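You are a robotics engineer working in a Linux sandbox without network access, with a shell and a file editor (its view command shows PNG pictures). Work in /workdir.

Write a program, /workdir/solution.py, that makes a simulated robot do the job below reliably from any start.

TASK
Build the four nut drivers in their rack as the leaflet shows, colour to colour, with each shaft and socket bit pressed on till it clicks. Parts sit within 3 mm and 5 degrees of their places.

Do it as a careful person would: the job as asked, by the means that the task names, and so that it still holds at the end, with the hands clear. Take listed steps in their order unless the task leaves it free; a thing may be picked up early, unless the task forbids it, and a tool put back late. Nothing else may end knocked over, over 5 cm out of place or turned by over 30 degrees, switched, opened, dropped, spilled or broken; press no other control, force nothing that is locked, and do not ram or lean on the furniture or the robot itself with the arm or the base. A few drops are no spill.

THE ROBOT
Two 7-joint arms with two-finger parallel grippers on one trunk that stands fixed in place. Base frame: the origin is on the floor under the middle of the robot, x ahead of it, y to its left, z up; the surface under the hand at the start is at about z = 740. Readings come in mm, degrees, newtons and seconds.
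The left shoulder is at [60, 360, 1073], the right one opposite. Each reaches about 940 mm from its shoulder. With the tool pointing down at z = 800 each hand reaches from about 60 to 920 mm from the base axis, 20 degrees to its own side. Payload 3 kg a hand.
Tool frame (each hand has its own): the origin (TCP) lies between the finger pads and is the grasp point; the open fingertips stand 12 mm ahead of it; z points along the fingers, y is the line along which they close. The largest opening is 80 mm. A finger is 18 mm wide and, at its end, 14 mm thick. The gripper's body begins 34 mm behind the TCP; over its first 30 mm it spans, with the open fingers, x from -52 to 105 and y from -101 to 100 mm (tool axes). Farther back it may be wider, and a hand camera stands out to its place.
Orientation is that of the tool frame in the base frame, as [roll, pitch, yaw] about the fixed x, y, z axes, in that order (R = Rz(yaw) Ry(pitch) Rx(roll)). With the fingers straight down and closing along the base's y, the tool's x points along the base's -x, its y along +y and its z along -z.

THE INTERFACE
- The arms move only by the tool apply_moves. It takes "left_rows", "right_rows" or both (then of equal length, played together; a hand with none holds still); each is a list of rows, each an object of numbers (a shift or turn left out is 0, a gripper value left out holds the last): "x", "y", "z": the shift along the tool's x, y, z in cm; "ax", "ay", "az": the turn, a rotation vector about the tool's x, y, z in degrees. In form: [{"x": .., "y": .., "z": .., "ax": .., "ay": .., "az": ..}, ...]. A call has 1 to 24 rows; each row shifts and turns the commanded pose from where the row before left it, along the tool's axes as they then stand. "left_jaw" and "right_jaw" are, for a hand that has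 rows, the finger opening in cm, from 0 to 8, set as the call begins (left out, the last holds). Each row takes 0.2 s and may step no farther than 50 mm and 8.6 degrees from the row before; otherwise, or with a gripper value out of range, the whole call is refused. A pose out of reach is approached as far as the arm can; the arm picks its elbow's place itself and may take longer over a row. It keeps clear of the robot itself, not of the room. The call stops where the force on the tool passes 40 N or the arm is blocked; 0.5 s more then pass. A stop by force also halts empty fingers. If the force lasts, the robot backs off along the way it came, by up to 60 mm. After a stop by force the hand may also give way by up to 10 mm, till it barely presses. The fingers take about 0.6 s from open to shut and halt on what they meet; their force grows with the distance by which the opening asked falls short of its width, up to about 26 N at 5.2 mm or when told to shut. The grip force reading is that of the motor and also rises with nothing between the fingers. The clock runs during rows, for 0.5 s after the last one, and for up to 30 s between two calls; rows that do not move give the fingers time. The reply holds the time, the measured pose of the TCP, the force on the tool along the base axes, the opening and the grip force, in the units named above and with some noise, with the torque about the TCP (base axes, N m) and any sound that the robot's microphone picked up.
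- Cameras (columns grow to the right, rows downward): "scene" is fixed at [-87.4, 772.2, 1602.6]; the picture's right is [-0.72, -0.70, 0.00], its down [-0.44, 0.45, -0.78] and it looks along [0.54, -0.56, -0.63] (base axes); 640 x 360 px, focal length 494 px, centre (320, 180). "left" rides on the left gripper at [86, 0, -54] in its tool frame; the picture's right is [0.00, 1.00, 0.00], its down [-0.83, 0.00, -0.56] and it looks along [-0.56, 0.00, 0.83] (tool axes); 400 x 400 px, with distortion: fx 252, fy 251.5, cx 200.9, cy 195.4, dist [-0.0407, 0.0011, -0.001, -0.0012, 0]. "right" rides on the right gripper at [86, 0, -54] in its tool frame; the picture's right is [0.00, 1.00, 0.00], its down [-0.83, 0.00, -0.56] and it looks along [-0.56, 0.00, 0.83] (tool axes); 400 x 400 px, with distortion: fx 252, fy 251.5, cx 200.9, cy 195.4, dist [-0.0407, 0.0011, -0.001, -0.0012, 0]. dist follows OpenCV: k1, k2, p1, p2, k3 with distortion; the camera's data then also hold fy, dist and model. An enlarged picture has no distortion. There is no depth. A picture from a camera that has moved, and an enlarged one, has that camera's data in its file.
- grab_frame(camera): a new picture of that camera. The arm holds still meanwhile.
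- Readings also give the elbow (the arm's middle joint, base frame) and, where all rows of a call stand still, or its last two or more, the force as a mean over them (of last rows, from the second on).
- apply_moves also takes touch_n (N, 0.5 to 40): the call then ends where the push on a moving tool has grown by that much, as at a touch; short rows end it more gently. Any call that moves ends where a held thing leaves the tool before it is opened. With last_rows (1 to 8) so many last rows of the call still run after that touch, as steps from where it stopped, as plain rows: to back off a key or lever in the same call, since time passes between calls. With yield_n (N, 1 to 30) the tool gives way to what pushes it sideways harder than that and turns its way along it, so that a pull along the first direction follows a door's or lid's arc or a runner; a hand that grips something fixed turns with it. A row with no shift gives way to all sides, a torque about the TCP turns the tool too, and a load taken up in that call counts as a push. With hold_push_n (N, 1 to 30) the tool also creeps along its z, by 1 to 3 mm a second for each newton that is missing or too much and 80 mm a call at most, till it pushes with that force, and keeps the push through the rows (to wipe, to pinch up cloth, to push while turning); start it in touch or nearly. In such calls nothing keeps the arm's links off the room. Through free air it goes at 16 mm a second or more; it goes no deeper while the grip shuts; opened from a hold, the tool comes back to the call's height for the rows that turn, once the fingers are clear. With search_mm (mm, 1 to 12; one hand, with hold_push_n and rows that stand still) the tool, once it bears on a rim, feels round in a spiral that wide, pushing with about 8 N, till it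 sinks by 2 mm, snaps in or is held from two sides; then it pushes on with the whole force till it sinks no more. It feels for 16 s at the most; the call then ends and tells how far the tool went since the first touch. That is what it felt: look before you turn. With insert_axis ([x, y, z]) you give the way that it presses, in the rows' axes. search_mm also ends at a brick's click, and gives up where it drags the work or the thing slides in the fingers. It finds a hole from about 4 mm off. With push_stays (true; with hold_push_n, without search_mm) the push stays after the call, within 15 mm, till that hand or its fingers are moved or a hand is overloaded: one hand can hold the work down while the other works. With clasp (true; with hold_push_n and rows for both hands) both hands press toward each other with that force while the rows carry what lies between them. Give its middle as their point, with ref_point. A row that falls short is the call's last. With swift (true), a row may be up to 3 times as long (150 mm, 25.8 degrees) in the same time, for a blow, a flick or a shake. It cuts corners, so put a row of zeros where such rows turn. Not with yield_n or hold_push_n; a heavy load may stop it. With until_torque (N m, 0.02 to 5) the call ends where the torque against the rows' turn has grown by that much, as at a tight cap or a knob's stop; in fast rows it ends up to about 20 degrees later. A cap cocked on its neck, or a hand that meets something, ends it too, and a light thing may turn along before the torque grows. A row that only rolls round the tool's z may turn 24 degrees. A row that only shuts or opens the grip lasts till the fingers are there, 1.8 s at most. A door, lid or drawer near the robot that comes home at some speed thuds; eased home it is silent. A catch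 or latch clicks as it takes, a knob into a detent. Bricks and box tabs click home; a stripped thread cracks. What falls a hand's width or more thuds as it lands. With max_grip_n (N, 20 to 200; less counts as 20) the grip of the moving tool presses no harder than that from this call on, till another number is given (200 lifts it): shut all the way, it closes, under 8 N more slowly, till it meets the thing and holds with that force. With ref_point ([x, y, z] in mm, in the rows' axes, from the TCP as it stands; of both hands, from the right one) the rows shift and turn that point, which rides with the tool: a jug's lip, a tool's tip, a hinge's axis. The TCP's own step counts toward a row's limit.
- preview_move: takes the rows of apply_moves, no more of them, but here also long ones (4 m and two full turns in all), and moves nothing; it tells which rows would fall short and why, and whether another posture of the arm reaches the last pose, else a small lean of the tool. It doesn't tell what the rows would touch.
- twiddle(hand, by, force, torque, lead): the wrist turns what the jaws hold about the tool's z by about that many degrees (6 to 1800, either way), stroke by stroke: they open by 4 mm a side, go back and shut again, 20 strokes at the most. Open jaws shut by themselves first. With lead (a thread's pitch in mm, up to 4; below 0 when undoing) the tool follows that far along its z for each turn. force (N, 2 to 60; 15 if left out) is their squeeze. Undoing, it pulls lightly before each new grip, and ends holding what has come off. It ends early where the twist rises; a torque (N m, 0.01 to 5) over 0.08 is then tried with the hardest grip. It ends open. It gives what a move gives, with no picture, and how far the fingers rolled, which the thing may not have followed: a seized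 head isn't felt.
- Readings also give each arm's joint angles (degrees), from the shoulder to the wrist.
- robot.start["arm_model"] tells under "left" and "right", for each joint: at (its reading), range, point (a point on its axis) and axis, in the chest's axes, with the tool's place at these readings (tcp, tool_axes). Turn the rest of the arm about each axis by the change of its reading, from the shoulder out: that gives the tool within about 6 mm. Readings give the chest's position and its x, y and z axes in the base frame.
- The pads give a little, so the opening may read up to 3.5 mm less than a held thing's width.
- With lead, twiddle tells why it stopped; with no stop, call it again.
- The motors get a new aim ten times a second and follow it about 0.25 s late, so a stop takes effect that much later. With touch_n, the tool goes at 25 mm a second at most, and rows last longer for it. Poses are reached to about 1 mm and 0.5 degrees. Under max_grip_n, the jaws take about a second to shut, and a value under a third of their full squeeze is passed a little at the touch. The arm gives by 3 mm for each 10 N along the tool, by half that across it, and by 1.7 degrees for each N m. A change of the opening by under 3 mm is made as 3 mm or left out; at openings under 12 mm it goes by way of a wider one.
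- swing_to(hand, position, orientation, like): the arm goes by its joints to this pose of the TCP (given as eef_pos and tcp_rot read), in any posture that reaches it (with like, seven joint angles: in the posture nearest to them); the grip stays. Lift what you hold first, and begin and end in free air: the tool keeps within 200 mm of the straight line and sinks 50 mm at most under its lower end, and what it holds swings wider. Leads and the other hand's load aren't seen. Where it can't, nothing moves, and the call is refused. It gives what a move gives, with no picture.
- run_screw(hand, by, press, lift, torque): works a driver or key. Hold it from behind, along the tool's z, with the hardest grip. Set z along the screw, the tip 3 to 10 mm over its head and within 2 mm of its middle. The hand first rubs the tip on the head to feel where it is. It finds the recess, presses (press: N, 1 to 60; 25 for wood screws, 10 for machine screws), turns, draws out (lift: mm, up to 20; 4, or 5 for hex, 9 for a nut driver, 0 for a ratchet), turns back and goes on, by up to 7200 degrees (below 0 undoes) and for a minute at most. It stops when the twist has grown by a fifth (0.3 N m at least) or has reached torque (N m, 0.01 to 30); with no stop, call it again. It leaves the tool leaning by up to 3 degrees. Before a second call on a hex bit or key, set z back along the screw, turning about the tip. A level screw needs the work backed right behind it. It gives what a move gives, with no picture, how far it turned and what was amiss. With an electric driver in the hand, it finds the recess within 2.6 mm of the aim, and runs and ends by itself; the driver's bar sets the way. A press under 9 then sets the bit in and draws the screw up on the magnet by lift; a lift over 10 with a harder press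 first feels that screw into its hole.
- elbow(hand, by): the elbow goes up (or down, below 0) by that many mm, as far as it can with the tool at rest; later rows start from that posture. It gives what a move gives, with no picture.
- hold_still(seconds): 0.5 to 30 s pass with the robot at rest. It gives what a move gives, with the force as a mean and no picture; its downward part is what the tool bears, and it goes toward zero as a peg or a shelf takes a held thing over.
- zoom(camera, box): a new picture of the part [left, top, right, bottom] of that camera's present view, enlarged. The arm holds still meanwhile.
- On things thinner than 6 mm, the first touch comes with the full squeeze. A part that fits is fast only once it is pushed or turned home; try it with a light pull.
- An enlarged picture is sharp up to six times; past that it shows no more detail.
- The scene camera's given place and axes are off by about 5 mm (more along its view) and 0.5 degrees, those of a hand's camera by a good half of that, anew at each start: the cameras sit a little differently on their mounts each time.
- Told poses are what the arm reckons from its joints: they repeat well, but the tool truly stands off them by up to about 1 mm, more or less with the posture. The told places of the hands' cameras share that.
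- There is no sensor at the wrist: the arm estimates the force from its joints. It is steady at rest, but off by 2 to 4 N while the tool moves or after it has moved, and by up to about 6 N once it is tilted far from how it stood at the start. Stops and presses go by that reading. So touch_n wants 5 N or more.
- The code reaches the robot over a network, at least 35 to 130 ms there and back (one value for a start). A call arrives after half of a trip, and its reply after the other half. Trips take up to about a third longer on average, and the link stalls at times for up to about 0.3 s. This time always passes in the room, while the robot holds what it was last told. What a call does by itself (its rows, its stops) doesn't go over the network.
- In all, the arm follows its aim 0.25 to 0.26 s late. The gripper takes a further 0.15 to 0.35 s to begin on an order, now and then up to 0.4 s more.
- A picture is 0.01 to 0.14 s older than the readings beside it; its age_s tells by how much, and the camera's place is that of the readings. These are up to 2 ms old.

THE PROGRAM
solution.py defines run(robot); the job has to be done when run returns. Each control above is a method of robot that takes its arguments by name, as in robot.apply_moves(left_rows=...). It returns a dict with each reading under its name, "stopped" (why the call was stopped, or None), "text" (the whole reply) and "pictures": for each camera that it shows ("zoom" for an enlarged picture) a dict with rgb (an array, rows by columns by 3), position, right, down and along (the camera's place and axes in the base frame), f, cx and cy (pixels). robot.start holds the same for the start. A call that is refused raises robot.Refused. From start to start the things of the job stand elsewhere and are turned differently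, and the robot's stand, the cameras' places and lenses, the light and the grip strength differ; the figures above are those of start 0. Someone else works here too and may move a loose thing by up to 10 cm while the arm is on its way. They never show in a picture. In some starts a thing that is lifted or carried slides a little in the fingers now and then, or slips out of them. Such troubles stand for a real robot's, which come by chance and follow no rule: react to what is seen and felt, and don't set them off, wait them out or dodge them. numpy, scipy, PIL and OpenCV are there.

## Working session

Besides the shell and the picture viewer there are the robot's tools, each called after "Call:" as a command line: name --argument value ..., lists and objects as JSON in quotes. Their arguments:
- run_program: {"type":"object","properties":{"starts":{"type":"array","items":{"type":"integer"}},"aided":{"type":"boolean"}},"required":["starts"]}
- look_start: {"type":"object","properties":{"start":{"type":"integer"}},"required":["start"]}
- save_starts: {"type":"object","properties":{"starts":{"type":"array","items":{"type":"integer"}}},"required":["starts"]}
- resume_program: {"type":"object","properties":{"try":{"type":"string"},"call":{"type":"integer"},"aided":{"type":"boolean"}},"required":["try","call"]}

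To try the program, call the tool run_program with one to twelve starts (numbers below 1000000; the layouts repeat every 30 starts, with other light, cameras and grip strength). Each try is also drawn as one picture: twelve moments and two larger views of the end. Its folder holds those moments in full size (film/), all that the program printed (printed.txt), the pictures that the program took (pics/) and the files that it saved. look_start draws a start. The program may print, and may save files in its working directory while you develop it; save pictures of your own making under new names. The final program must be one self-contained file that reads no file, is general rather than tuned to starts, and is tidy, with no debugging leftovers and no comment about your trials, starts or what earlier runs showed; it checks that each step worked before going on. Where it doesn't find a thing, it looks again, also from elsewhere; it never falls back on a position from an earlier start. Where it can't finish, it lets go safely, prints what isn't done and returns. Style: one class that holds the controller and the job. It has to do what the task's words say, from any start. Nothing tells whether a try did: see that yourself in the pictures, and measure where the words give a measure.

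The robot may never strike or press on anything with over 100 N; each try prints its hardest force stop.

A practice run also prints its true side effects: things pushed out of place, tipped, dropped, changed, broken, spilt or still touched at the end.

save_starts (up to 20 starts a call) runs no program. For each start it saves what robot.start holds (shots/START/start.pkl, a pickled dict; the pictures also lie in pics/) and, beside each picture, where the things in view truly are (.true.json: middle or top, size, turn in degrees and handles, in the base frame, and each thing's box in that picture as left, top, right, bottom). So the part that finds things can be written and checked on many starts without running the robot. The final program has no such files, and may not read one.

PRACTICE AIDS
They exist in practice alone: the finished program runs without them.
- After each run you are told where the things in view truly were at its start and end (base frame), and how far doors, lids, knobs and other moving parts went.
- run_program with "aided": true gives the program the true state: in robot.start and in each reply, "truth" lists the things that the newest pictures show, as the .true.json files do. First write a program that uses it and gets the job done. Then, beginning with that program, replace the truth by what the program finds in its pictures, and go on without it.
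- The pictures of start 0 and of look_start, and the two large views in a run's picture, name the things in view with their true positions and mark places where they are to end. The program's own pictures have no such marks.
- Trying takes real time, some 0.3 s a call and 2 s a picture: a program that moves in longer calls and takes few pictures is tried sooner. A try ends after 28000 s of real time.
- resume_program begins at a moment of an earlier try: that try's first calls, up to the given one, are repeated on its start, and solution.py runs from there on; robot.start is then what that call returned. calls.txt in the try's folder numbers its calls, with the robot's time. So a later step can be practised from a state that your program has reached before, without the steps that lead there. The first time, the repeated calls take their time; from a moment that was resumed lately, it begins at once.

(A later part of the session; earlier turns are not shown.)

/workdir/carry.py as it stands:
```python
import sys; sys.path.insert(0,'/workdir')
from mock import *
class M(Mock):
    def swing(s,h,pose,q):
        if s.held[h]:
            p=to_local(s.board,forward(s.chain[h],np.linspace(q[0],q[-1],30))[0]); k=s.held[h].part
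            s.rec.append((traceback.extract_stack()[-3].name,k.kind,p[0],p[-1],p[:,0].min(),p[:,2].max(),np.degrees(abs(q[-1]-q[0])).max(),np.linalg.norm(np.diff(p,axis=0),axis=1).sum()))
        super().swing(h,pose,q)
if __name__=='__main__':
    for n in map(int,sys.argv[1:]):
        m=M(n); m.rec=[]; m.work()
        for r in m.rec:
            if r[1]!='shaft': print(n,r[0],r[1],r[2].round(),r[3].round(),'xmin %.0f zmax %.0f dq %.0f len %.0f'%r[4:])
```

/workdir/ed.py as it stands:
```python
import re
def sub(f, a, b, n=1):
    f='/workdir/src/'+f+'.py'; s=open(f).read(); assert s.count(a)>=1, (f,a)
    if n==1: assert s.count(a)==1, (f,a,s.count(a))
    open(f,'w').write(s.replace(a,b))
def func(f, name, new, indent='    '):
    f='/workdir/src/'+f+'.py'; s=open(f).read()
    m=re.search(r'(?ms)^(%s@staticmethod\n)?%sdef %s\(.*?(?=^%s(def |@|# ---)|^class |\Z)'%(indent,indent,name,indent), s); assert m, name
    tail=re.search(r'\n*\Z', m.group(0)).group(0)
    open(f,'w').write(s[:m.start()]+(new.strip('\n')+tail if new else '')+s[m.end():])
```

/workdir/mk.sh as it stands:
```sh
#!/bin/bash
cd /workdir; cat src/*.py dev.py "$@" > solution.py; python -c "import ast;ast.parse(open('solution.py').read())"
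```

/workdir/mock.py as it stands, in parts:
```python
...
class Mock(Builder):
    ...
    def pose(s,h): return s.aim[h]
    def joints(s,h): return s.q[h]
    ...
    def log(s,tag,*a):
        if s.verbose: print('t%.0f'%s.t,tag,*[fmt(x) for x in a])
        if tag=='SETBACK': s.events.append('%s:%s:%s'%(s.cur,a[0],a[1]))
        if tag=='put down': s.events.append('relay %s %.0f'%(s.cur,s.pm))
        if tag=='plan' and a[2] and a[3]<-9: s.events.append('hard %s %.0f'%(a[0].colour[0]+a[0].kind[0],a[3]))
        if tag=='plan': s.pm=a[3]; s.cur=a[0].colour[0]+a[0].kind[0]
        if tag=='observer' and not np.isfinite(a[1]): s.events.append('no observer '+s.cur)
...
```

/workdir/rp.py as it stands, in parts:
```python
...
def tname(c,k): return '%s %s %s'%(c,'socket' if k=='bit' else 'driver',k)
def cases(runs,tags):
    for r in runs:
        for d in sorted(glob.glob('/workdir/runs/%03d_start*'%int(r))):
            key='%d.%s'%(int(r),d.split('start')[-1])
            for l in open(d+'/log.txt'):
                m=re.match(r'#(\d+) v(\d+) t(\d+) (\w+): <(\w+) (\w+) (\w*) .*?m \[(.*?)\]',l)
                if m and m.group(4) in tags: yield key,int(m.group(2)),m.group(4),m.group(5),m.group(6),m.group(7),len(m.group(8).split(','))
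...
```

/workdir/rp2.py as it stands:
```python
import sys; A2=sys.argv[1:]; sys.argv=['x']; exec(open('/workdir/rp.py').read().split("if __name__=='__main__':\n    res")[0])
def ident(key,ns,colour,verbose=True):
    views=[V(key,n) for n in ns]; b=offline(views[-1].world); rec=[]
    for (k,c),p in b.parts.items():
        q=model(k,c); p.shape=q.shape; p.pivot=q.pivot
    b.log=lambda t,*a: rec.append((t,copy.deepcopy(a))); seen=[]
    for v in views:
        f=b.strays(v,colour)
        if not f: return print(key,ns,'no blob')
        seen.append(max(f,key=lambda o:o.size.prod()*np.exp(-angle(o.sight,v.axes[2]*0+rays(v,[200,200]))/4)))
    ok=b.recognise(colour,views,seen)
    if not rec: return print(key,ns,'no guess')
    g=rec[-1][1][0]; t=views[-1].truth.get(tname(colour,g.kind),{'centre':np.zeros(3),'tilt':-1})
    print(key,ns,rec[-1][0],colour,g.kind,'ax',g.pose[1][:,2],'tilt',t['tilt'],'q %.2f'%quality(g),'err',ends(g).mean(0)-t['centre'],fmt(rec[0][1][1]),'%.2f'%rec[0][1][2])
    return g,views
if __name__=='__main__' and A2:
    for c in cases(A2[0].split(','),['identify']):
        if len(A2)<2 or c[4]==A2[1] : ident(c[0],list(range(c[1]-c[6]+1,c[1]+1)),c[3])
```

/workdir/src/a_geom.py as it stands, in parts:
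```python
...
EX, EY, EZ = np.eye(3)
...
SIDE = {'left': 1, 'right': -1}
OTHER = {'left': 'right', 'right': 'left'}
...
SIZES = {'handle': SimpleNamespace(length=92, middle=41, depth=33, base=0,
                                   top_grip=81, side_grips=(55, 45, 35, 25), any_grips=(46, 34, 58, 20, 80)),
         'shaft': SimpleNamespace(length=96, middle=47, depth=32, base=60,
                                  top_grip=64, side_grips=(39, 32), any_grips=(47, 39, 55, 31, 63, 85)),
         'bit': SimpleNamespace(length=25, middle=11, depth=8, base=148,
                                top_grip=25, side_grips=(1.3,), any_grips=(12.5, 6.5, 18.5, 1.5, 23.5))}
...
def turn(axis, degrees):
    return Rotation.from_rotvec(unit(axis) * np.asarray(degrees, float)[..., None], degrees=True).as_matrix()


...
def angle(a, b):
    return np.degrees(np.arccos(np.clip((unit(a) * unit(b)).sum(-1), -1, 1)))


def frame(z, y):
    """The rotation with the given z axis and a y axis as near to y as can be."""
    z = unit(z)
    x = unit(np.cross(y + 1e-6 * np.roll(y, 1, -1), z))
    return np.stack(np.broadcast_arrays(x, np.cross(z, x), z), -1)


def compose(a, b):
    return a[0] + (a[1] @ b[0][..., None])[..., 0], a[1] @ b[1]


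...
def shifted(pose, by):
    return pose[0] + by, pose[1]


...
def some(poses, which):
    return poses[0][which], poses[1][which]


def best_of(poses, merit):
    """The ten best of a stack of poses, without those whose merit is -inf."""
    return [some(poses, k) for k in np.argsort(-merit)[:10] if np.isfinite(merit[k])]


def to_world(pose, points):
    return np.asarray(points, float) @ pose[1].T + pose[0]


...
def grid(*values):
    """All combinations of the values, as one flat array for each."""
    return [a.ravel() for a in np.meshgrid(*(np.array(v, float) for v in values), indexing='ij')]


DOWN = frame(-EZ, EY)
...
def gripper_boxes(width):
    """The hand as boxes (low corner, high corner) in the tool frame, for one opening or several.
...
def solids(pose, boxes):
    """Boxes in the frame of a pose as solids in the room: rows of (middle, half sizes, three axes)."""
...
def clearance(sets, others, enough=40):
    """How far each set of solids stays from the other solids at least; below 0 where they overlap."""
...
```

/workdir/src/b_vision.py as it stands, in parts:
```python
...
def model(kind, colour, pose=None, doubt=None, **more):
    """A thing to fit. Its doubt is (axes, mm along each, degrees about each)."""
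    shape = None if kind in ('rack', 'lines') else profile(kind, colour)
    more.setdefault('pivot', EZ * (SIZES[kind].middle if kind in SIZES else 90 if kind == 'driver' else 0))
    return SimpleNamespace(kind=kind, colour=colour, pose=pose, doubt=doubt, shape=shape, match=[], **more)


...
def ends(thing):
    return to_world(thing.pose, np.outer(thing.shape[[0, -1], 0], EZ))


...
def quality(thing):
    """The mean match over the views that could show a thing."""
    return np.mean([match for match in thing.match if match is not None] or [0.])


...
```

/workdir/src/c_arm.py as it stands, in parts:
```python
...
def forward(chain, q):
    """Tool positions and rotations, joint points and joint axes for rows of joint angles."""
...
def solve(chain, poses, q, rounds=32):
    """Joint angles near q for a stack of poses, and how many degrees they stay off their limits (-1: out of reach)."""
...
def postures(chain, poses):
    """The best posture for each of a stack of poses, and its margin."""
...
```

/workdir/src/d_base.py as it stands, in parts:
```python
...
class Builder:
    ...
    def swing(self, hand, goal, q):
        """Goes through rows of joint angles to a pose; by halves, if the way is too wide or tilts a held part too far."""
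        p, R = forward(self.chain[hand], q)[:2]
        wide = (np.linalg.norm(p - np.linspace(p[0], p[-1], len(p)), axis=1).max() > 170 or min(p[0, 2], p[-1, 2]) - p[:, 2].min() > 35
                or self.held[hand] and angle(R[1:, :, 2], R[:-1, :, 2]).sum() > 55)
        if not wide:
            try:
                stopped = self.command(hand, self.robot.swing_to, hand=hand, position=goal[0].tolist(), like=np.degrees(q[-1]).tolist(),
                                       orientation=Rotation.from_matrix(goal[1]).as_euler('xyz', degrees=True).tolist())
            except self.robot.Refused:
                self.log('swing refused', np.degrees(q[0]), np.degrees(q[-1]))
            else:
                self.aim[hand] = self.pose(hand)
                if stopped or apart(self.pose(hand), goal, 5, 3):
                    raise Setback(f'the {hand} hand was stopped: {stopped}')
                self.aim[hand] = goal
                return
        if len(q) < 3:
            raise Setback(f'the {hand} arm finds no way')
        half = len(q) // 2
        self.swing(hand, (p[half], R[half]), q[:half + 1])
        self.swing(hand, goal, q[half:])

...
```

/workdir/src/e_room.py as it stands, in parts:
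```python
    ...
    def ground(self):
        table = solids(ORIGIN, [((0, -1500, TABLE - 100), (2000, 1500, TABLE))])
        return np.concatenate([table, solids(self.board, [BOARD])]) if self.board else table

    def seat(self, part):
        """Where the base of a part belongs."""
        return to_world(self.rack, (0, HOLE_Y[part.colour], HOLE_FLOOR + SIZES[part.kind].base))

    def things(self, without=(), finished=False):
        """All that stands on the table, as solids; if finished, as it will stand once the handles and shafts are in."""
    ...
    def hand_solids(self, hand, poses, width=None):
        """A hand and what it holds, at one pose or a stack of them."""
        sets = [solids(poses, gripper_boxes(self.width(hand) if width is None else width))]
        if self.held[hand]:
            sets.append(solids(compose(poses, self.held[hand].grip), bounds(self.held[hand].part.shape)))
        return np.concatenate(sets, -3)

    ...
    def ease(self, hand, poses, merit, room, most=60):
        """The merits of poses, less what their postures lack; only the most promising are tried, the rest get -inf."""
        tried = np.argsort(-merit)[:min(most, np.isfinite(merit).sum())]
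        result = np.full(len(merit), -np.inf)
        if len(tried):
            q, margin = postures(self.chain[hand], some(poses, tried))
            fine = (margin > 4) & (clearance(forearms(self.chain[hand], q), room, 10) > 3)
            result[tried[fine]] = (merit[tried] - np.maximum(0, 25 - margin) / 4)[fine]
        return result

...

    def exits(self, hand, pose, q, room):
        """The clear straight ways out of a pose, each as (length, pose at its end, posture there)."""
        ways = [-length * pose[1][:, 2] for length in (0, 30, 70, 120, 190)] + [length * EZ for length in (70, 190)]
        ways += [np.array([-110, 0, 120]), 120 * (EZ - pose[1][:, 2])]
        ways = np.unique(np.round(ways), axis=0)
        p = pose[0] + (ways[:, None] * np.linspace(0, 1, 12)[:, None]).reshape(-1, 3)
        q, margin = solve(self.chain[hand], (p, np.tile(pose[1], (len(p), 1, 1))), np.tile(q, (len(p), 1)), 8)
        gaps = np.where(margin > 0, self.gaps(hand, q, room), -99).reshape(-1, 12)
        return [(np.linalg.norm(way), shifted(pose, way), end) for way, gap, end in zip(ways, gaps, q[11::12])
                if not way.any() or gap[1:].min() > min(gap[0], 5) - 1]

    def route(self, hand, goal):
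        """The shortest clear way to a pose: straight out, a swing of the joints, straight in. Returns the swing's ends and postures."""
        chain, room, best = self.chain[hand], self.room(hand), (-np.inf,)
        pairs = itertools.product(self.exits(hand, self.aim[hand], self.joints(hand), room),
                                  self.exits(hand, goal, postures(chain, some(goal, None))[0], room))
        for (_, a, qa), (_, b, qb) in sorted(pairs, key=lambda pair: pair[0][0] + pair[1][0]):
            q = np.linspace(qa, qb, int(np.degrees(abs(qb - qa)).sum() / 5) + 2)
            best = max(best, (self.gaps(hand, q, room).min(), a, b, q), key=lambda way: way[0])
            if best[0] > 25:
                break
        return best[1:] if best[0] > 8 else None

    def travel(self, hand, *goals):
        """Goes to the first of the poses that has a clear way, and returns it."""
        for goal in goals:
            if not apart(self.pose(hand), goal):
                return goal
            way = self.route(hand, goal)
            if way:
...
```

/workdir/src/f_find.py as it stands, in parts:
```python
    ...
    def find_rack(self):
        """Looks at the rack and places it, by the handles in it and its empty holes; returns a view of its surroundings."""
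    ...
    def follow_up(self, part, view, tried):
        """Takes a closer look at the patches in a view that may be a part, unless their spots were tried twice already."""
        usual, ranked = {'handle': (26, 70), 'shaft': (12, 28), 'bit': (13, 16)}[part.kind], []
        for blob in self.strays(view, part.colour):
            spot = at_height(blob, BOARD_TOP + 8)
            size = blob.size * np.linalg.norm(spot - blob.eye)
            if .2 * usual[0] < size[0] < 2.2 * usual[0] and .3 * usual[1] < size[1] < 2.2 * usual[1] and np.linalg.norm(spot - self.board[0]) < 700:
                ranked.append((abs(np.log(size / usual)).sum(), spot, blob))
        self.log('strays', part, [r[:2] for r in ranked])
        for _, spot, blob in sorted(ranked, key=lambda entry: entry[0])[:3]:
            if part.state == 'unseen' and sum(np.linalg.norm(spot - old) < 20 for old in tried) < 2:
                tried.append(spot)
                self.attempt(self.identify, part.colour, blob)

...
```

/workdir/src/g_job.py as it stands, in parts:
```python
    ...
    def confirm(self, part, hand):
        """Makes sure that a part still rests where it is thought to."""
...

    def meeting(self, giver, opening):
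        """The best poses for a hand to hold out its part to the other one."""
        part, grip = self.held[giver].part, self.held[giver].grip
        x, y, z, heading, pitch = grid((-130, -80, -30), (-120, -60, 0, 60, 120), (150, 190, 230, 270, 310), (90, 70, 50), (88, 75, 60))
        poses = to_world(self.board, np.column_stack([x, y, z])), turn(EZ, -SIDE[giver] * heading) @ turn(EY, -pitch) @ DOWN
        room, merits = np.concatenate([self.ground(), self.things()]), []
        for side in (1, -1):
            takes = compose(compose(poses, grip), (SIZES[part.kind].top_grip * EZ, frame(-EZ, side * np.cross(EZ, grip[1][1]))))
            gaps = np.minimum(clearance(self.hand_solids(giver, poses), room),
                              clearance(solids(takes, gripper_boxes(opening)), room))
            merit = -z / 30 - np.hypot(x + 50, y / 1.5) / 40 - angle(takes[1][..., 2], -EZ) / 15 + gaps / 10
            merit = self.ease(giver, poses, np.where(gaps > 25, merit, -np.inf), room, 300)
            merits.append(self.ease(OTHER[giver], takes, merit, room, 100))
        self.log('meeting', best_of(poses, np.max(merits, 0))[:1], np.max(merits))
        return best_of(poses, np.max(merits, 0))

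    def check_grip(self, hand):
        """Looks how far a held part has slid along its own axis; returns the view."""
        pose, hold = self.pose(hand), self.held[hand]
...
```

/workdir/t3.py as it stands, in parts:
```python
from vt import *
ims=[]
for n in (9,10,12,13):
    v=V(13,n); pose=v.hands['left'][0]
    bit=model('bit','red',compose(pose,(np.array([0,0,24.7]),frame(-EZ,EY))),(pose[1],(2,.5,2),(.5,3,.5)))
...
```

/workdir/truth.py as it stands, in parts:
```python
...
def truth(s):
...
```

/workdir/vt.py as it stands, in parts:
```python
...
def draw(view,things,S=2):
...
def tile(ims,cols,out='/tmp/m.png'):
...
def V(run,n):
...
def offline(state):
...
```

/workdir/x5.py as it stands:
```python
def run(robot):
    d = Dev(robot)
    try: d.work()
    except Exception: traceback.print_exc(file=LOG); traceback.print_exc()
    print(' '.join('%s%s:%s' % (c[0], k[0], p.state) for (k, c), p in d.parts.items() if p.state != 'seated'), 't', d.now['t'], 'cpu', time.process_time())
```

```bash
cd /workdir && export OMP_NUM_THREADS=1 && cat > /tmp/e.py <<'E'
from ed import *
sub('d_base','''        """Goes through rows of joint angles to a pose; by halves, if the way is too wide or tilts a held part too far."""
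        p, R = forward(self.chain[hand], q)[:2]
        wide = (np.linalg.norm(p - np.linspace(p[0], p[-1], len(p)), axis=1).max() > 170 or min(p[0, 2], p[-1, 2]) - p[:, 2].min() > 35
                or self.held[hand] and angle(R[1:, :, 2], R[:-1, :, 2]).sum() > 55)
        if not wide:
''','''        """Goes through rows of joint angles to a pose; by halves, if one swing would stray or tilt a held part too far."""
        (p, R), direct = forward(self.chain[hand], q)[:2], forward(self.chain[hand], np.linspace(q[0], q[-1], len(q)))[0]
        wide = (np.linalg.norm(p - np.linspace(p[0], p[-1], len(p)), axis=1).max() > 170 or min(p[0, 2], p[-1, 2]) - p[:, 2].min() > 35
                or np.linalg.norm(p - direct, axis=1).max() > 14 or self.held[hand] and angle(R[1:, :, 2], R[:-1, :, 2]).sum() > 55)
        if not wide:
''')
func('e_room','exits','''
    def exits(self, hand, pose, q, room):
        """The clear straight ways out of a pose, each as (cost, pose at its end, posture there)."""
        ways = [-length * pose[1][:, 2] for length in (0, 30, 70, 120, 190)] + [length * EZ for length in (35, 70, 120, 190)]
        ways += [np.array([-110, 0, 120]), 120 * (EZ - pose[1][:, 2])]
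        ways = np.unique(np.round(ways), axis=0)
        p = pose[0] + (ways[:, None] * np.linspace(0, 1, 12)[:, None]).reshape(-1, 3)
        q, margin = solve(self.chain[hand], (p, np.tile(pose[1], (len(p), 1, 1))), np.tile(q, (len(p), 1)), 8)
        gaps = np.where(margin > 0, self.gaps(hand, q, room), -99).reshape(-1, 12)
        # A part is best carried low, and well back from the table's edge.
        costs = np.linalg.norm(ways, axis=1) + (np.maximum(0, -2 * ways[:, 0]) + ways[:, 2]) * bool(self.held[hand])
        return [(cost, shifted(pose, way), end) for cost, way, gap, end in zip(costs, ways, gaps, q[11::12])
                if not way.any() or gap[1:].min() > min(gap[0], 5) - 1]
''')
func('e_room','route','''
    def route(self, hand, goal):
        """The cheapest clear way to a pose: straight out, a swing of the joints, straight in.

        Returns the swing's ends and postures, or None. A held part goes along a straight line where it can."""
        chain, room, best = self.chain[hand], self.room(hand), (-np.inf,)
        pairs = itertools.product(self.exits(hand, self.aim[hand], self.joints(hand), room),
                                  self.exits(hand, goal, postures(chain, some(goal, None))[0], room))
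        for (_, a, qa), (_, b, qb) in sorted(pairs, key=lambda pair: pair[0][0] + pair[1][0]):
            q = np.linspace(qa, qb, int(np.degrees(abs(qb - qa)).sum() / 5) + 2)
            if self.held[hand]:
                straight, margin = solve(chain, (np.linspace(a[0], b[0], len(q)), forward(chain, q)[1]), q, 8)
                q = straight if margin.min() > 0 else q
            best = max(best, (self.gaps(hand, q, room).min(), a, b, q), key=lambda way: way[0])
            if best[0] > 25:
                break
        return best[1:] if best[0] > 8 else None
''')
func('g_job','meeting','''
    def meeting(self, giver, opening):
        """The best poses for a hand to hold out its part to the other one: low, near, and well back from the table's edge."""
        part, grip = self.held[giver].part, self.held[giver].grip
        x, y, z, heading, pitch = grid(range(-130, 71, 50), range(-360, 361, 60), (135, 160, 190, 230, 270, 310), (90, 70, 50), (88, 75, 60))
        poses = to_world(self.board, np.column_stack([x, y, z])), turn(EZ, -SIDE[giver] * heading) @ turn(EY, -pitch) @ DOWN
        way = sum(np.linalg.norm((poses[0] - end)[:, :2], axis=1) for end in (self.pose(giver)[0], self.seat(part)))
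        room, merits = np.concatenate([self.ground(), self.things()]), []
        for side in (1, -1):
            takes = compose(compose(poses, grip), (SIZES[part.kind].top_grip * EZ, frame(-EZ, side * np.cross(EZ, grip[1][1]))))
            gaps = np.minimum(clearance(self.hand_solids(giver, poses), room),
                              clearance(solids(takes, gripper_boxes(opening)), room))
            merit = -z / 25 + np.minimum(x, 0) / 25 - way / 100 - angle(takes[1][..., 2], -EZ) / 15 + gaps / 10
            merit = self.ease(giver, poses, np.where(gaps > 25, merit, -np.inf), room, 1200)
            merits.append(self.ease(OTHER[giver], takes, merit, room, 300))
        self.log('meeting', best_of(poses, np.max(merits, 0))[:1], np.max(merits))
        return best_of(poses, np.max(merits, 0))
''')
E
PYTHONPATH=. python /tmp/e.py; sed -i 's/forward(s.chain\[h\],np.linspace(q\[0\],q\[-1\],30))/forward(s.chain[h],q)/' carry.py; sed -i 's/m=M(n); m.rec=\[\]; m.work()/m=M(n); m.rec=[]; t=time.time(); m.work(); print(n,m.t,time.time()-t,m.events)/' carry.py
(python carry.py 0 3 > /tmp/a.txt & python carry.py 11 16 > /tmp/b.txt; wait); cat /tmp/a.txt /tmp/b.txt | grep -v insert
```

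```text
0 538.6001123671055 20.638380527496338 ['hard gb -9']
0 hand_over handle [ 39. 210.  90.] [ 70. 120. 160.] xmin 39 zmax 160 dq 155 len 118
0 hand_over handle [  39. -210.   60.] [  20. -120.  160.] xmin 20 zmax 160 dq 170 len 136
0 hand_over handle [  39. -275.   60.] [  20. -240.  135.] xmin 20 zmax 135 dq 160 len 85
0 hand_over handle [ 39. 275.  60.] [ 20. 240. 135.] xmin 20 zmax 135 dq 150 len 85
0 hand_over bit [  -5. -353.   49.] [  20. -300.  135.] xmin -5 zmax 135 dq 70 len 104
0 hand_over bit [ 105. -345.   50.] [  70. -180.  160.] xmin 70 zmax 160 dq 133 len 202
0 hand_over bit [ -95. -268.   59.] [  20. -180.  160.] xmin -95 zmax 160 dq 139 len 177
0 hand_over bit [-92.  23. 179.] [-30. 120. 310.] xmin -92 zmax 310 dq 91 len 175
3 598.9869853001346 36.95014548301697 ['relay bb -11']
3 hand_over handle [ 39. 210.  90.] [ 70. 120. 135.] xmin 39 zmax 135 dq 186 len 105
3 hand_over handle [  39. -210.   60.] [  20. -120.  160.] xmin 20 zmax 160 dq 176 len 136
3 hand_over handle [  39. -275.   60.] [  20. -240.  135.] xmin 20 zmax 135 dq 157 len 85
3 hand_over handle [ 39. 275.  60.] [ 20. 300. 135.] xmin 20 zmax 135 dq 185 len 81
3 hand_over bit [-222. -243.  178.] [-21. 293. 164.] xmin -222 zmax 178 dq 266 len 573
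3 hand_over bit [-68. -45. 177.] [ -30. -190.  162.] xmin -68 zmax 177 dq 230 len 151
3 hand_over bit [-147.   67.   85.] [ -30. -120.  350.] xmin -147 zmax 350 dq 103 len 345
3 put_down bit [-140.  -66.   50.] [-100.  -27.   74.] xmin -140 zmax 74 dq 114 len 61
3 hand_over bit [-111.  -30.   59.] [ -30. -240.  164.] xmin -111 zmax 164 dq 209 len 249
11 669.523082430144 78.2311053276062 ['relay rb -12', 'relay yb -15', 'relay gb -8', 'relay bb -7']
11 put_down bit [117. -50.  89.] [-36. -90. 114.] xmin -36 zmax 114 dq 30 len 160
11 hand_over handle [ 39. 210.  90.] [ 70. 120. 160.] xmin 39 zmax 160 dq 188 len 118
11 hand_over handle [  39. -210.   60.] [  20. -120.  160.] xmin 20 zmax 160 dq 175 len 136
11 hand_over handle [  39. -275.   60.] [  20. -240.  135.] xmin 20 zmax 135 dq 162 len 85
11 hand_over handle [ 39. 275.  60.] [ 20. 300. 135.] xmin 20 zmax 135 dq 185 len 81
11 put_down bit [-120.  103.  178.] [-25. -10. 163.] xmin -120 zmax 178 dq 171 len 149
11 hand_over bit [-47. -10. 178.] [  70. -180.  280.] xmin -47 zmax 280 dq 184 len 230
11 put_down bit [-88.  -4. 179.] [-100.  -30.   74.] xmin -100 zmax 179 dq 32 len 109
11 hand_over bit [-111.  -30.   89.] [ 29. 293. 284.] xmin -111 zmax 284 dq 216 len 403
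11 hand_over bit [-47. -90. 179.] [ -30. -120.  160.] xmin -47 zmax 179 dq 186 len 39
11 put_down bit [-40. 159.  94.] [ -78. -290.   44.] xmin -78 zmax 94 dq 95 len 453
11 hand_over bit [ -95. -290.   89.] [  20. -300.  170.] xmin -95 zmax 170 dq 194 len 141
16 596.0017828188435 39.2852098941803 ['relay rb -8', 'relay bb -7']
16 put_down bit [157.  48.  80.] [-36. -90. 114.] xmin -36 zmax 114 dq 166 len 240
16 hand_over handle [ 39. 210.  90.] [ 70. 120. 135.] xmin 39 zmax 135 dq 147 len 105
16 hand_over handle [  39. -210.   60.] [  20. -120.  160.] xmin 20 zmax 160 dq 175 len 136
16 hand_over handle [  39. -275.   60.] [  20. -300.  135.] xmin 20 zmax 135 dq 178 len 81
16 hand_over handle [ 39. 275.  60.] [ 20. 180. 160.] xmin 20 zmax 160 dq 142 len 139
16 hand_over bit [ -53. -229.   58.] [  20. -180.  160.] xmin -53 zmax 160 dq 153 len 134
16 hand_over bit [-160.  214.   50.] [-140. -120.  280.] xmin -160 zmax 280 dq 158 len 406
16 hand_over bit [-47. -90. 179.] [ -30. -150.  161.] xmin -47 zmax 179 dq 194 len 65
16 put_down bit [-145. -270.   50.] [ -84. -250.   74.] xmin -145 zmax 74 dq 72 len 69
16 hand_over bit [ -94. -256.   59.] [  20. -300.  135.] xmin -94 zmax 135 dq 157 len 144
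```

```bash
cd /workdir && export OMP_NUM_THREADS=1 && cat > /tmp/e.py <<'E'
from ed import *
sub('a_geom','''def best_of(poses, merit):
    """The ten best of a stack of poses, without those whose merit is -inf."""
    return [some(poses, k) for k in np.argsort(-merit)[:10] if np.isfinite(merit[k])]''','''def ranked(merit, most):
    """The indices of the best merits, without those that are -inf."""
    return np.argsort(-merit)[:min(most, np.isfinite(merit).sum())]


def best_of(poses, merit):
    return [some(poses, k) for k in ranked(merit, 10)]''')
sub('e_room','''        tried = np.argsort(-merit)[:min(most, np.isfinite(merit).sum())]
        result = np.full(len(merit), -np.inf)
''','''        tried, result = ranked(merit, most), np.full(len(merit), -np.inf)
''')
sub('f_find','ranked = {','likely = {'); sub('f_find','ranked.append','likely.append'); sub('f_find','for r in ranked]','for r in likely]'); sub('f_find','sorted(ranked,','sorted(likely,')
sub('g_job','''        self.log('meeting', best_of(poses, np.max(merits, 0))[:1], np.max(merits))
        return best_of(poses, np.max(merits, 0))
''','''        merit, result = np.max(merits, 0), np.full(len(x), -np.inf)
        for k in ranked(merit, 40):
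            way = merit[k] > result.max() and self.route(giver, some(poses, k))
            if way:
                corners = np.array([self.pose(giver)[0], way[0][0], way[1][0], poses[0][k]])
                result[k] = merit[k] - (corners[:, 2].max() - corners[3, 2] + corners[[0, 3], 0].min() - corners[:, 0].min()) / 25
        self.log('meeting', best_of(poses, result)[:1], result.max())
        return best_of(poses, result)
''')
sub('g_job','''        way = sum(np.linalg.norm((poses[0] - end)''','''        detour = sum(np.linalg.norm((poses[0] - end)''')
sub('g_job','- way / 100 -','- detour / 100 -')
E
PYTHONPATH=. python /tmp/e.py; 
(python carry.py 0 3 > /tmp/a.txt & python carry.py 11 16 > /tmp/b.txt; wait); cat /tmp/a.txt /tmp/b.txt | grep -v 'handle\|put_down'
```

```text
0 534.0437504300779 36.59394192695618 ['hard gb -9']
0 hand_over bit [  -5. -353.   49.] [  20. -300.  135.] xmin -5 zmax 135 dq 70 len 104
0 insert bit [  20. -280.  185.] [ 45.  32. 254.] xmin 20 zmax 254 dq 61 len 320
0 hand_over bit [ 105. -345.   50.] [  70. -180.  160.] xmin 70 zmax 160 dq 133 len 202
0 insert bit [  74. -175.  218.] [ 45. -32. 224.] xmin 45 zmax 224 dq 51 len 146
0 hand_over bit [ -95. -268.   59.] [  20. -180.  160.] xmin -95 zmax 160 dq 139 len 177
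0 insert bit [  25. -174.  253.] [ 45.  96. 254.] xmin 25 zmax 254 dq 41 len 270
0 hand_over bit [-92.  23. 179.] [  20. -120.  230.] xmin -92 zmax 230 dq 139 len 189
0 insert bit [  30. -132.  248.] [ 45. -96. 224.] xmin 30 zmax 248 dq 28 len 46
3 587.0484397323094 56.29974126815796 ['relay bb -11']
3 hand_over bit [-112. -243.   58.] [ -30. -300.  135.] xmin -112 zmax 135 dq 220 len 126
3 insert bit [ -19. -330.  178.] [ 45.  32. 254.] xmin -19 zmax 254 dq 44 len 376
3 hand_over bit [-49. -53. 179.] [  46. -246.  162.] xmin -49 zmax 179 dq 226 len 216
3 insert bit [  74. -168.  218.] [ 45. -32. 224.] xmin 45 zmax 224 dq 35 len 140
3 hand_over bit [-147.   67.  170.] [ 20. 360. 170.] xmin -147 zmax 170 dq 57 len 337
3 insert bit [ 20. 393. 178.] [ 45.  96. 224.] xmin 20 zmax 224 dq 45 len 302
3 hand_over bit [-111.  -30.   59.] [ -30. -240.  164.] xmin -111 zmax 164 dq 209 len 249
3 insert bit [ -30. -115.  219.] [ 45. -96. 224.] xmin -30 zmax 224 dq 129 len 77
11 665.4087809324293 88.03093409538269 ['relay rb -12', 'relay yb -15', 'relay gb -8', 'relay bb -7']
11 hand_over bit [-47. -10. 178.] [  70. -370.  167.] xmin -47 zmax 178 dq 191 len 379
11 insert bit [  70. -173.  218.] [ 45.  32. 224.] xmin 45 zmax 224 dq 55 len 206
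11 hand_over bit [-111.  -30.  129.] [-30. 240. 194.] xmin -111 zmax 194 dq 227 len 289
11 insert bit [-30. 112. 243.] [ 45. -32. 254.] xmin -30 zmax 254 dq 63 len 163
11 hand_over bit [-47. -90. 179.] [ -30. -120.  160.] xmin -47 zmax 179 dq 186 len 39
11 insert bit [ -30. -111.  213.] [ 45.  96. 254.] xmin -30 zmax 254 dq 113 len 224
11 hand_over bit [ -95. -290.   59.] [  20. -360.  135.] xmin -95 zmax 135 dq 66 len 155
11 insert bit [  40. -383.  179.] [ 45. -96. 224.] xmin 40 zmax 224 dq 46 len 291
16 593.9779323416591 66.07692432403564 ['relay rb -8', 'relay bb -7']
16 hand_over bit [ -53. -229.   58.] [  20. -180.  160.] xmin -53 zmax 160 dq 153 len 134
16 insert bit [  23. -173.  218.] [ 45.  32. 224.] xmin 23 zmax 224 dq 41 len 206
16 hand_over bit [-160.  214.   50.] [-30. 300. 225.] xmin -160 zmax 225 dq 178 len 235
16 insert bit [-28. 306. 213.] [ 45. -32. 254.] xmin -28 zmax 254 dq 36 len 348
16 hand_over bit [-47. -90. 179.] [ -30. -150.  161.] xmin -47 zmax 179 dq 194 len 65
16 insert bit [ -30. -112.  218.] [ 45.  96. 254.] xmin -30 zmax 254 dq 114 len 224
16 hand_over bit [ -94. -256.   59.] [  20. -300.  135.] xmin -94 zmax 135 dq 157 len 144
16 insert bit [  22. -295.  159.] [ 45. -96. 254.] xmin 22 zmax 254 dq 46 len 222
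```

```bash
cd /workdir && export OMP_NUM_THREADS=1 && cat > /tmp/t.py <<'E'
import sys; sys.argv=['x']; exec(open('/workdir/rp2.py').read().split("if __name__=='__main__' and A2")[0])
def prep(key,n):
    b=offline(V(key,n).world)
    for (k,c),p in b.parts.items():
        q=model(k,c); p.shape=q.shape; p.pivot=q.pivot
    return b
for d in sorted(glob.glob('/workdir/runs/026_start*')):
    key='26.'+d.split('start')[-1]
    for l in open(d+'/log.txt'):
        m=re.match(r'#(\d+) v(\d+) t(\d+) rack:',l)
        if m:
            n=int(m.group(2)); b=prep(key,n-1); b.look_at=lambda *a,**k:'left'; b.glance=lambda h:V(key,n-1); b.close_up=lambda *a:V(key,n)
            lg=b.log; b.log=lambda t,*a: lg(t,*a) if t=='rack' else None
            print(key,n,V(key,n).truth['driver rack']['centre'],end=' ')
            try: b.find_rack()
            except Setback as e: print(e)
for c in cases(['26'],['refit']):
    key,n,_,colour,kind,state,_=c
    if state!='loose': continue
    b=prep(key,n); b.log=lambda *a:None; b.close_up=lambda *a:V(key,n); p=b.parts[kind,colour]; p0=ends(p).mean(0); t=V(key,n).truth[tname(colour,kind)]['centre']
    try: b.confirm(p,'left'); ok=True
    except Setback: ok=False
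    e=ends(p).mean(0)-t
    if not ok or np.linalg.norm(e)>3.5 or np.linalg.norm(p0-t)>6: print(key,n,colour,kind,ok,'q %.2f'%quality(p),'before',p0-t,'after',e)
E
python /tmp/t.py | cut -c1-200
```

```text
26.0 15 [645.0, 30.0, 772.0] rack ([643.53  29.59 749.  ] [ 0.   0.  -0.1]) ([643.    29.89 749.  ] [0. 0. 0.]) 4 5.51
26.0 96 [645.0, 30.0, 772.0] rack ([644.02  29.46 748.99] [-0.  0.  0.]) ([531.52 -83.04 748.99] [  0.   0. -40.]) 0 0.00
rack ([644.02  29.46 748.99] [-0.  0.  0.]) ([531.52 -83.04 748.99] [  0.   0. -40.]) 0 0.00
the rack is not to be seen
26.11 15 [495.0, -70.0, 772.0] rack ([494.97 -70.66 749.  ] [0.  0.  0.3]) ([494.49 -70.79 749.  ] [0.  0.  0.5]) 4 5.70
26.11 206 [495.0, -70.0, 772.0] rack ([495.34 -70.7  748.99] [0.  0.  0.5]) ([ 382.84 -183.2   748.99] [  0.   0. -40.]) 0 0.00
rack ([495.34 -70.7  748.99] [0.  0.  0.5]) ([ 382.84 -183.2   748.99] [  0.   0. -40.]) 0 0.00
the rack is not to be seen
26.11 217 [495.0, -70.0, 772.0] rack ([509.34 -69.2  748.99] [0. 0. 0.]) ([ 396.84 -181.7   748.99] [  0.   0. -40.]) 0 0.00
rack ([509.34 -69.2  748.99] [0. 0. 0.]) ([ 396.84 -181.7   748.99] [  0.   0. -40.]) 0 0.00
the rack is not to be seen
26.16 15 [645.0, 80.0, 772.0] rack ([644.58  79.54 749.  ] [0.  0.  0.1]) ([644.    78.89 749.  ] [0.  0.  0.5]) 4 5.63
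26.16 81 [645.0, 80.0, 772.0] rack ([644.72  79.67 749.  ] [0.  0.  0.1]) ([644.73  79.6  748.99] [0. 0. 0.]) 4 5.71
26.16 142 [645.0, 80.0, 772.0] rack ([643.95  81.33 748.98] [0. 0. 0.]) ([643.95  81.33 748.98] [0. 0. 0.]) 1 4.59
26.16 153 [645.0, 80.0, 772.0] rack ([645.05  81.27 748.98] [0.  0.  0.5]) ([645.05  81.27 748.98] [0.  0.  0.5]) 1 4.57
26.26 15 [595.0, 30.0, 772.0] rack ([594.45  30.23 749.  ] [0.  0.  0.1]) ([594.   30.5 749. ] [0.  0.  0.5]) 4 5.45
26.26 119 [595.0, 30.0, 772.0] rack ([593.39  31.66 748.98] [0. 0. 0.]) ([593.39  31.66 748.98] [0. 0. 0.]) 1 4.32
26.26 149 [595.0, 30.0, 772.0] rack ([591.87  30.08 748.98] [-0.   0.  -4.4]) ([664.87 -66.42 748.98] [  0.    0.  -35.5]) 0 0.54
rack ([591.87  30.08 748.98] [-0.   0.  -4.4]) ([664.87 -66.42 748.98] [  0.    0.  -35.5]) 0 0.54
the rack is not to be seen
26.3 15 [545.0, -70.0, 772.0] rack ([545.05 -70.42 749.  ] [ 0.  0. -0.]) ([543.5 -70.  749. ] [ 0.   0.  -0.5]) 4 5.62
26.3 113 [545.0, -70.0, 772.0] rack ([545.52 -70.6  748.99] [-0.   0.   0.1]) ([527.52  38.9  748.99] [  0.   0. -29.]) 0 0.86
rack ([545.52 -70.6  748.99] [-0.   0.   0.1]) ([527.52  38.9  748.99] [  0.   0. -29.]) 0 0.86
the rack is not to be seen
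26.3 125 [545.0, -70.0, 772.0] rack ([559.52 -70.6  748.99] [0. 0. 0.]) ([ 447.02 -183.1   748.99] [  0.   0. -40.]) 0 0.00
rack ([559.52 -70.6  748.99] [0. 0. 0.]) ([ 447.02 -183.1   748.99] [  0.   0. -40.]) 0 0.00
the rack is not to be seen
26.7 15 [545.0, 30.0, 772.0] rack ([544.48  29.44 749.  ] [ 0.  0. -0.]) ([543.49  30.29 749.  ] [0. 0. 0.]) 4 5.75
26.7 115 [545.0, 30.0, 772.0] rack ([545.    28.88 748.99] [0.  0.  0.3]) ([432.5  -83.62 748.99] [  0.   0. -40.]) 0 0.00
rack ([545.    28.88 748.99] [0.  0.  0.3]) ([432.5  -83.62 748.99] [  0.   0. -40.]) 0 0.00
the rack is not to be seen
26.7 127 [545.0, 30.0, 772.0] rack ([551.5   28.88 748.99] [0. 0. 0.]) ([439.   -83.62 748.99] [  0.   0. -40.]) 0 0.00
rack ([551.5   28.88 748.99] [0. 0. 0.]) ([439.   -83.62 748.99] [  0.   0. -40.]) 0 0.00
the rack is not to be seen
26.11 53 green handle True q 0.85 before [-31.77   1.94  -0.1 ] after [1.28 0.26 0.08]
26.11 91 yellow shaft True q 0.98 before [-0.46  1.51  0.  ] after [-0.88  3.49  0.01]
26.11 107 yellow bit True q 0.68 before [ 1.63 -0.67 -0.15] after [-3.39  2.29 -0.15]
26.11 108 yellow bit True q 0.73 before [-3.35  2.31 -0.14] after [-3.06  2.58 -0.14]
26.11 169 green bit False q 0.00 before [200.26 -68.5  702.66] after [200.26 -68.5  702.66]
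26.16 28 yellow handle True q 0.76 before [45.27 -0.58 -0.09] after [ 0.59 -0.24 -0.39]
26.16 32 yellow handle True q 0.73 before [-10.42  -0.17   0.  ] after [-36.59   1.1   -0.01]
26.26 27 yellow handle True q 0.63 before [28.76  2.25 -0.11] after [12.65  0.64 -0.36]
26.26 28 yellow handle True q 0.81 before [12.46  0.62 -0.18] after [-2.01  1.21 -0.46]
```

```bash
cd /workdir && export OMP_NUM_THREADS=1 && python - <<'E'
s=open('/tmp/t.py').read()
s=s.replace("b.glance=lambda h:V(key,n-1)","b.glance=lambda h:V(key,n if V(key,n).f<300 else n-1)")
s=s[:s.index("for c in cases(['26'],['refit'])")]
s+='''
ims=[]
for key,n in (('26.16',28),('26.16',32),('26.26',27),('26.26',28)):
    b=prep(key,n); v=V(key,n); b.close_up=lambda *a:v; p=b.parts['handle','yellow']; b.confirm(p,'left'); ims.append(draw(v,[p],1))
tile(ims,4)
'''
open('/tmp/t3.py','w').write(s)
E
python /tmp/t3.py | grep -v ' 15 ' | cut -c1-200
```

```text
26.0 96 [645.0, 30.0, 772.0] rack ([643.08  28.8  749.  ] [ 0.   0.  -0.2]) ([644.02  27.96 748.99] [0. 0. 0.]) 4 3.97
26.11 206 [495.0, -70.0, 772.0] rack ([495.17 -69.4  749.  ] [0.  0.  0.3]) ([495.34 -69.2  748.99] [0. 0. 1.]) 4 4.29
26.11 217 [495.0, -70.0, 772.0] rack ([495.51 -69.54 749.  ] [0.  0.  0.4]) ([495.34 -69.2  748.99] [0.  0.  0.5]) 4 4.22
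26.16 81 [645.0, 80.0, 772.0] rack ([644.72  79.67 749.  ] [0.  0.  0.1]) ([644.73  79.6  748.99] [0. 0. 0.]) 4 5.71
26.16 142 [645.0, 80.0, 772.0] rack ([643.95  81.33 748.98] [0. 0. 0.]) ([643.95  81.33 748.98] [0. 0. 0.]) 1 4.59
26.16 153 [645.0, 80.0, 772.0] rack ([645.05  81.27 748.98] [0.  0.  0.5]) ([645.05  81.27 748.98] [0.  0.  0.5]) 1 4.57
26.26 119 [595.0, 30.0, 772.0] rack ([593.39  31.66 748.98] [0. 0. 0.]) ([593.39  31.66 748.98] [0. 0. 0.]) 1 4.32
26.26 149 [595.0, 30.0, 772.0] rack ([593.05  29.51 749.  ] [ 0.  0. -0.]) ([594.87  31.58 748.98] [ 0.   0.  -0.5]) 4 4.08
26.3 113 [545.0, -70.0, 772.0] rack ([544.25 -70.66 749.  ] [0.  0.  0.2]) ([545.52 -70.6  748.99] [0.  0.  0.5]) 4 3.77
26.3 125 [545.0, -70.0, 772.0] rack ([544.69 -70.86 749.  ] [0.  0.  0.2]) ([545.52 -70.6  748.99] [0.  0.  0.5]) 4 3.65
26.7 115 [545.0, 30.0, 772.0] rack ([544.51  28.94 749.  ] [0.  0.  0.2]) ([545.    30.38 748.99] [0. 0. 0.]) 4 4.37
26.7 127 [545.0, 30.0, 772.0] rack ([544.35  29.44 749.  ] [0.  0.  0.1]) ([544.5   28.88 748.99] [0.  0.  0.5]) 4 4.33
refit <yellow handle loose [579.59 290.98 761.61] ax [ 1.   -0.04  0.  ] m [np.float64(0.76)]> ([538.27 290.18 761.46] [  0.2 -89.7 180. ])
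refit <yellow handle loose [552.41 291.98 761.98] ax [-1.    0.02  0.  ] m [np.float64(0.73)]> ([599.56 289.66 762.01] [179.6 -90.  177.8])
refit <yellow handle loose [557.65 239.66 761.62] ax [ 1. -0.  0.] m [np.float64(0.63)]> ([519.27 241.28 761.28] [  0.  -89.4 180. ])
refit <yellow handle loose [542.99 240.2  761.49] ax [1.   0.   0.01] m [np.float64(0.81)]> ([502.46 239.85 761.53] [ -0.1 -89.7 179.8])
```

View /tmp/m.png

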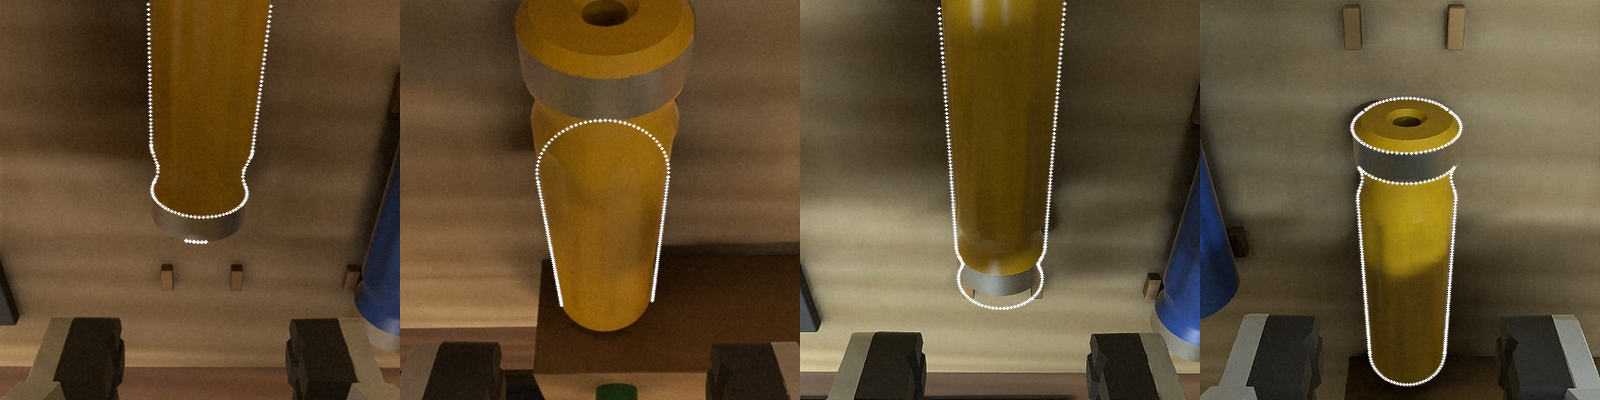

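```bash
cd /workdir && ./mk.sh x5.py && cp -r src old/src_027
```

```text
(no output)
```

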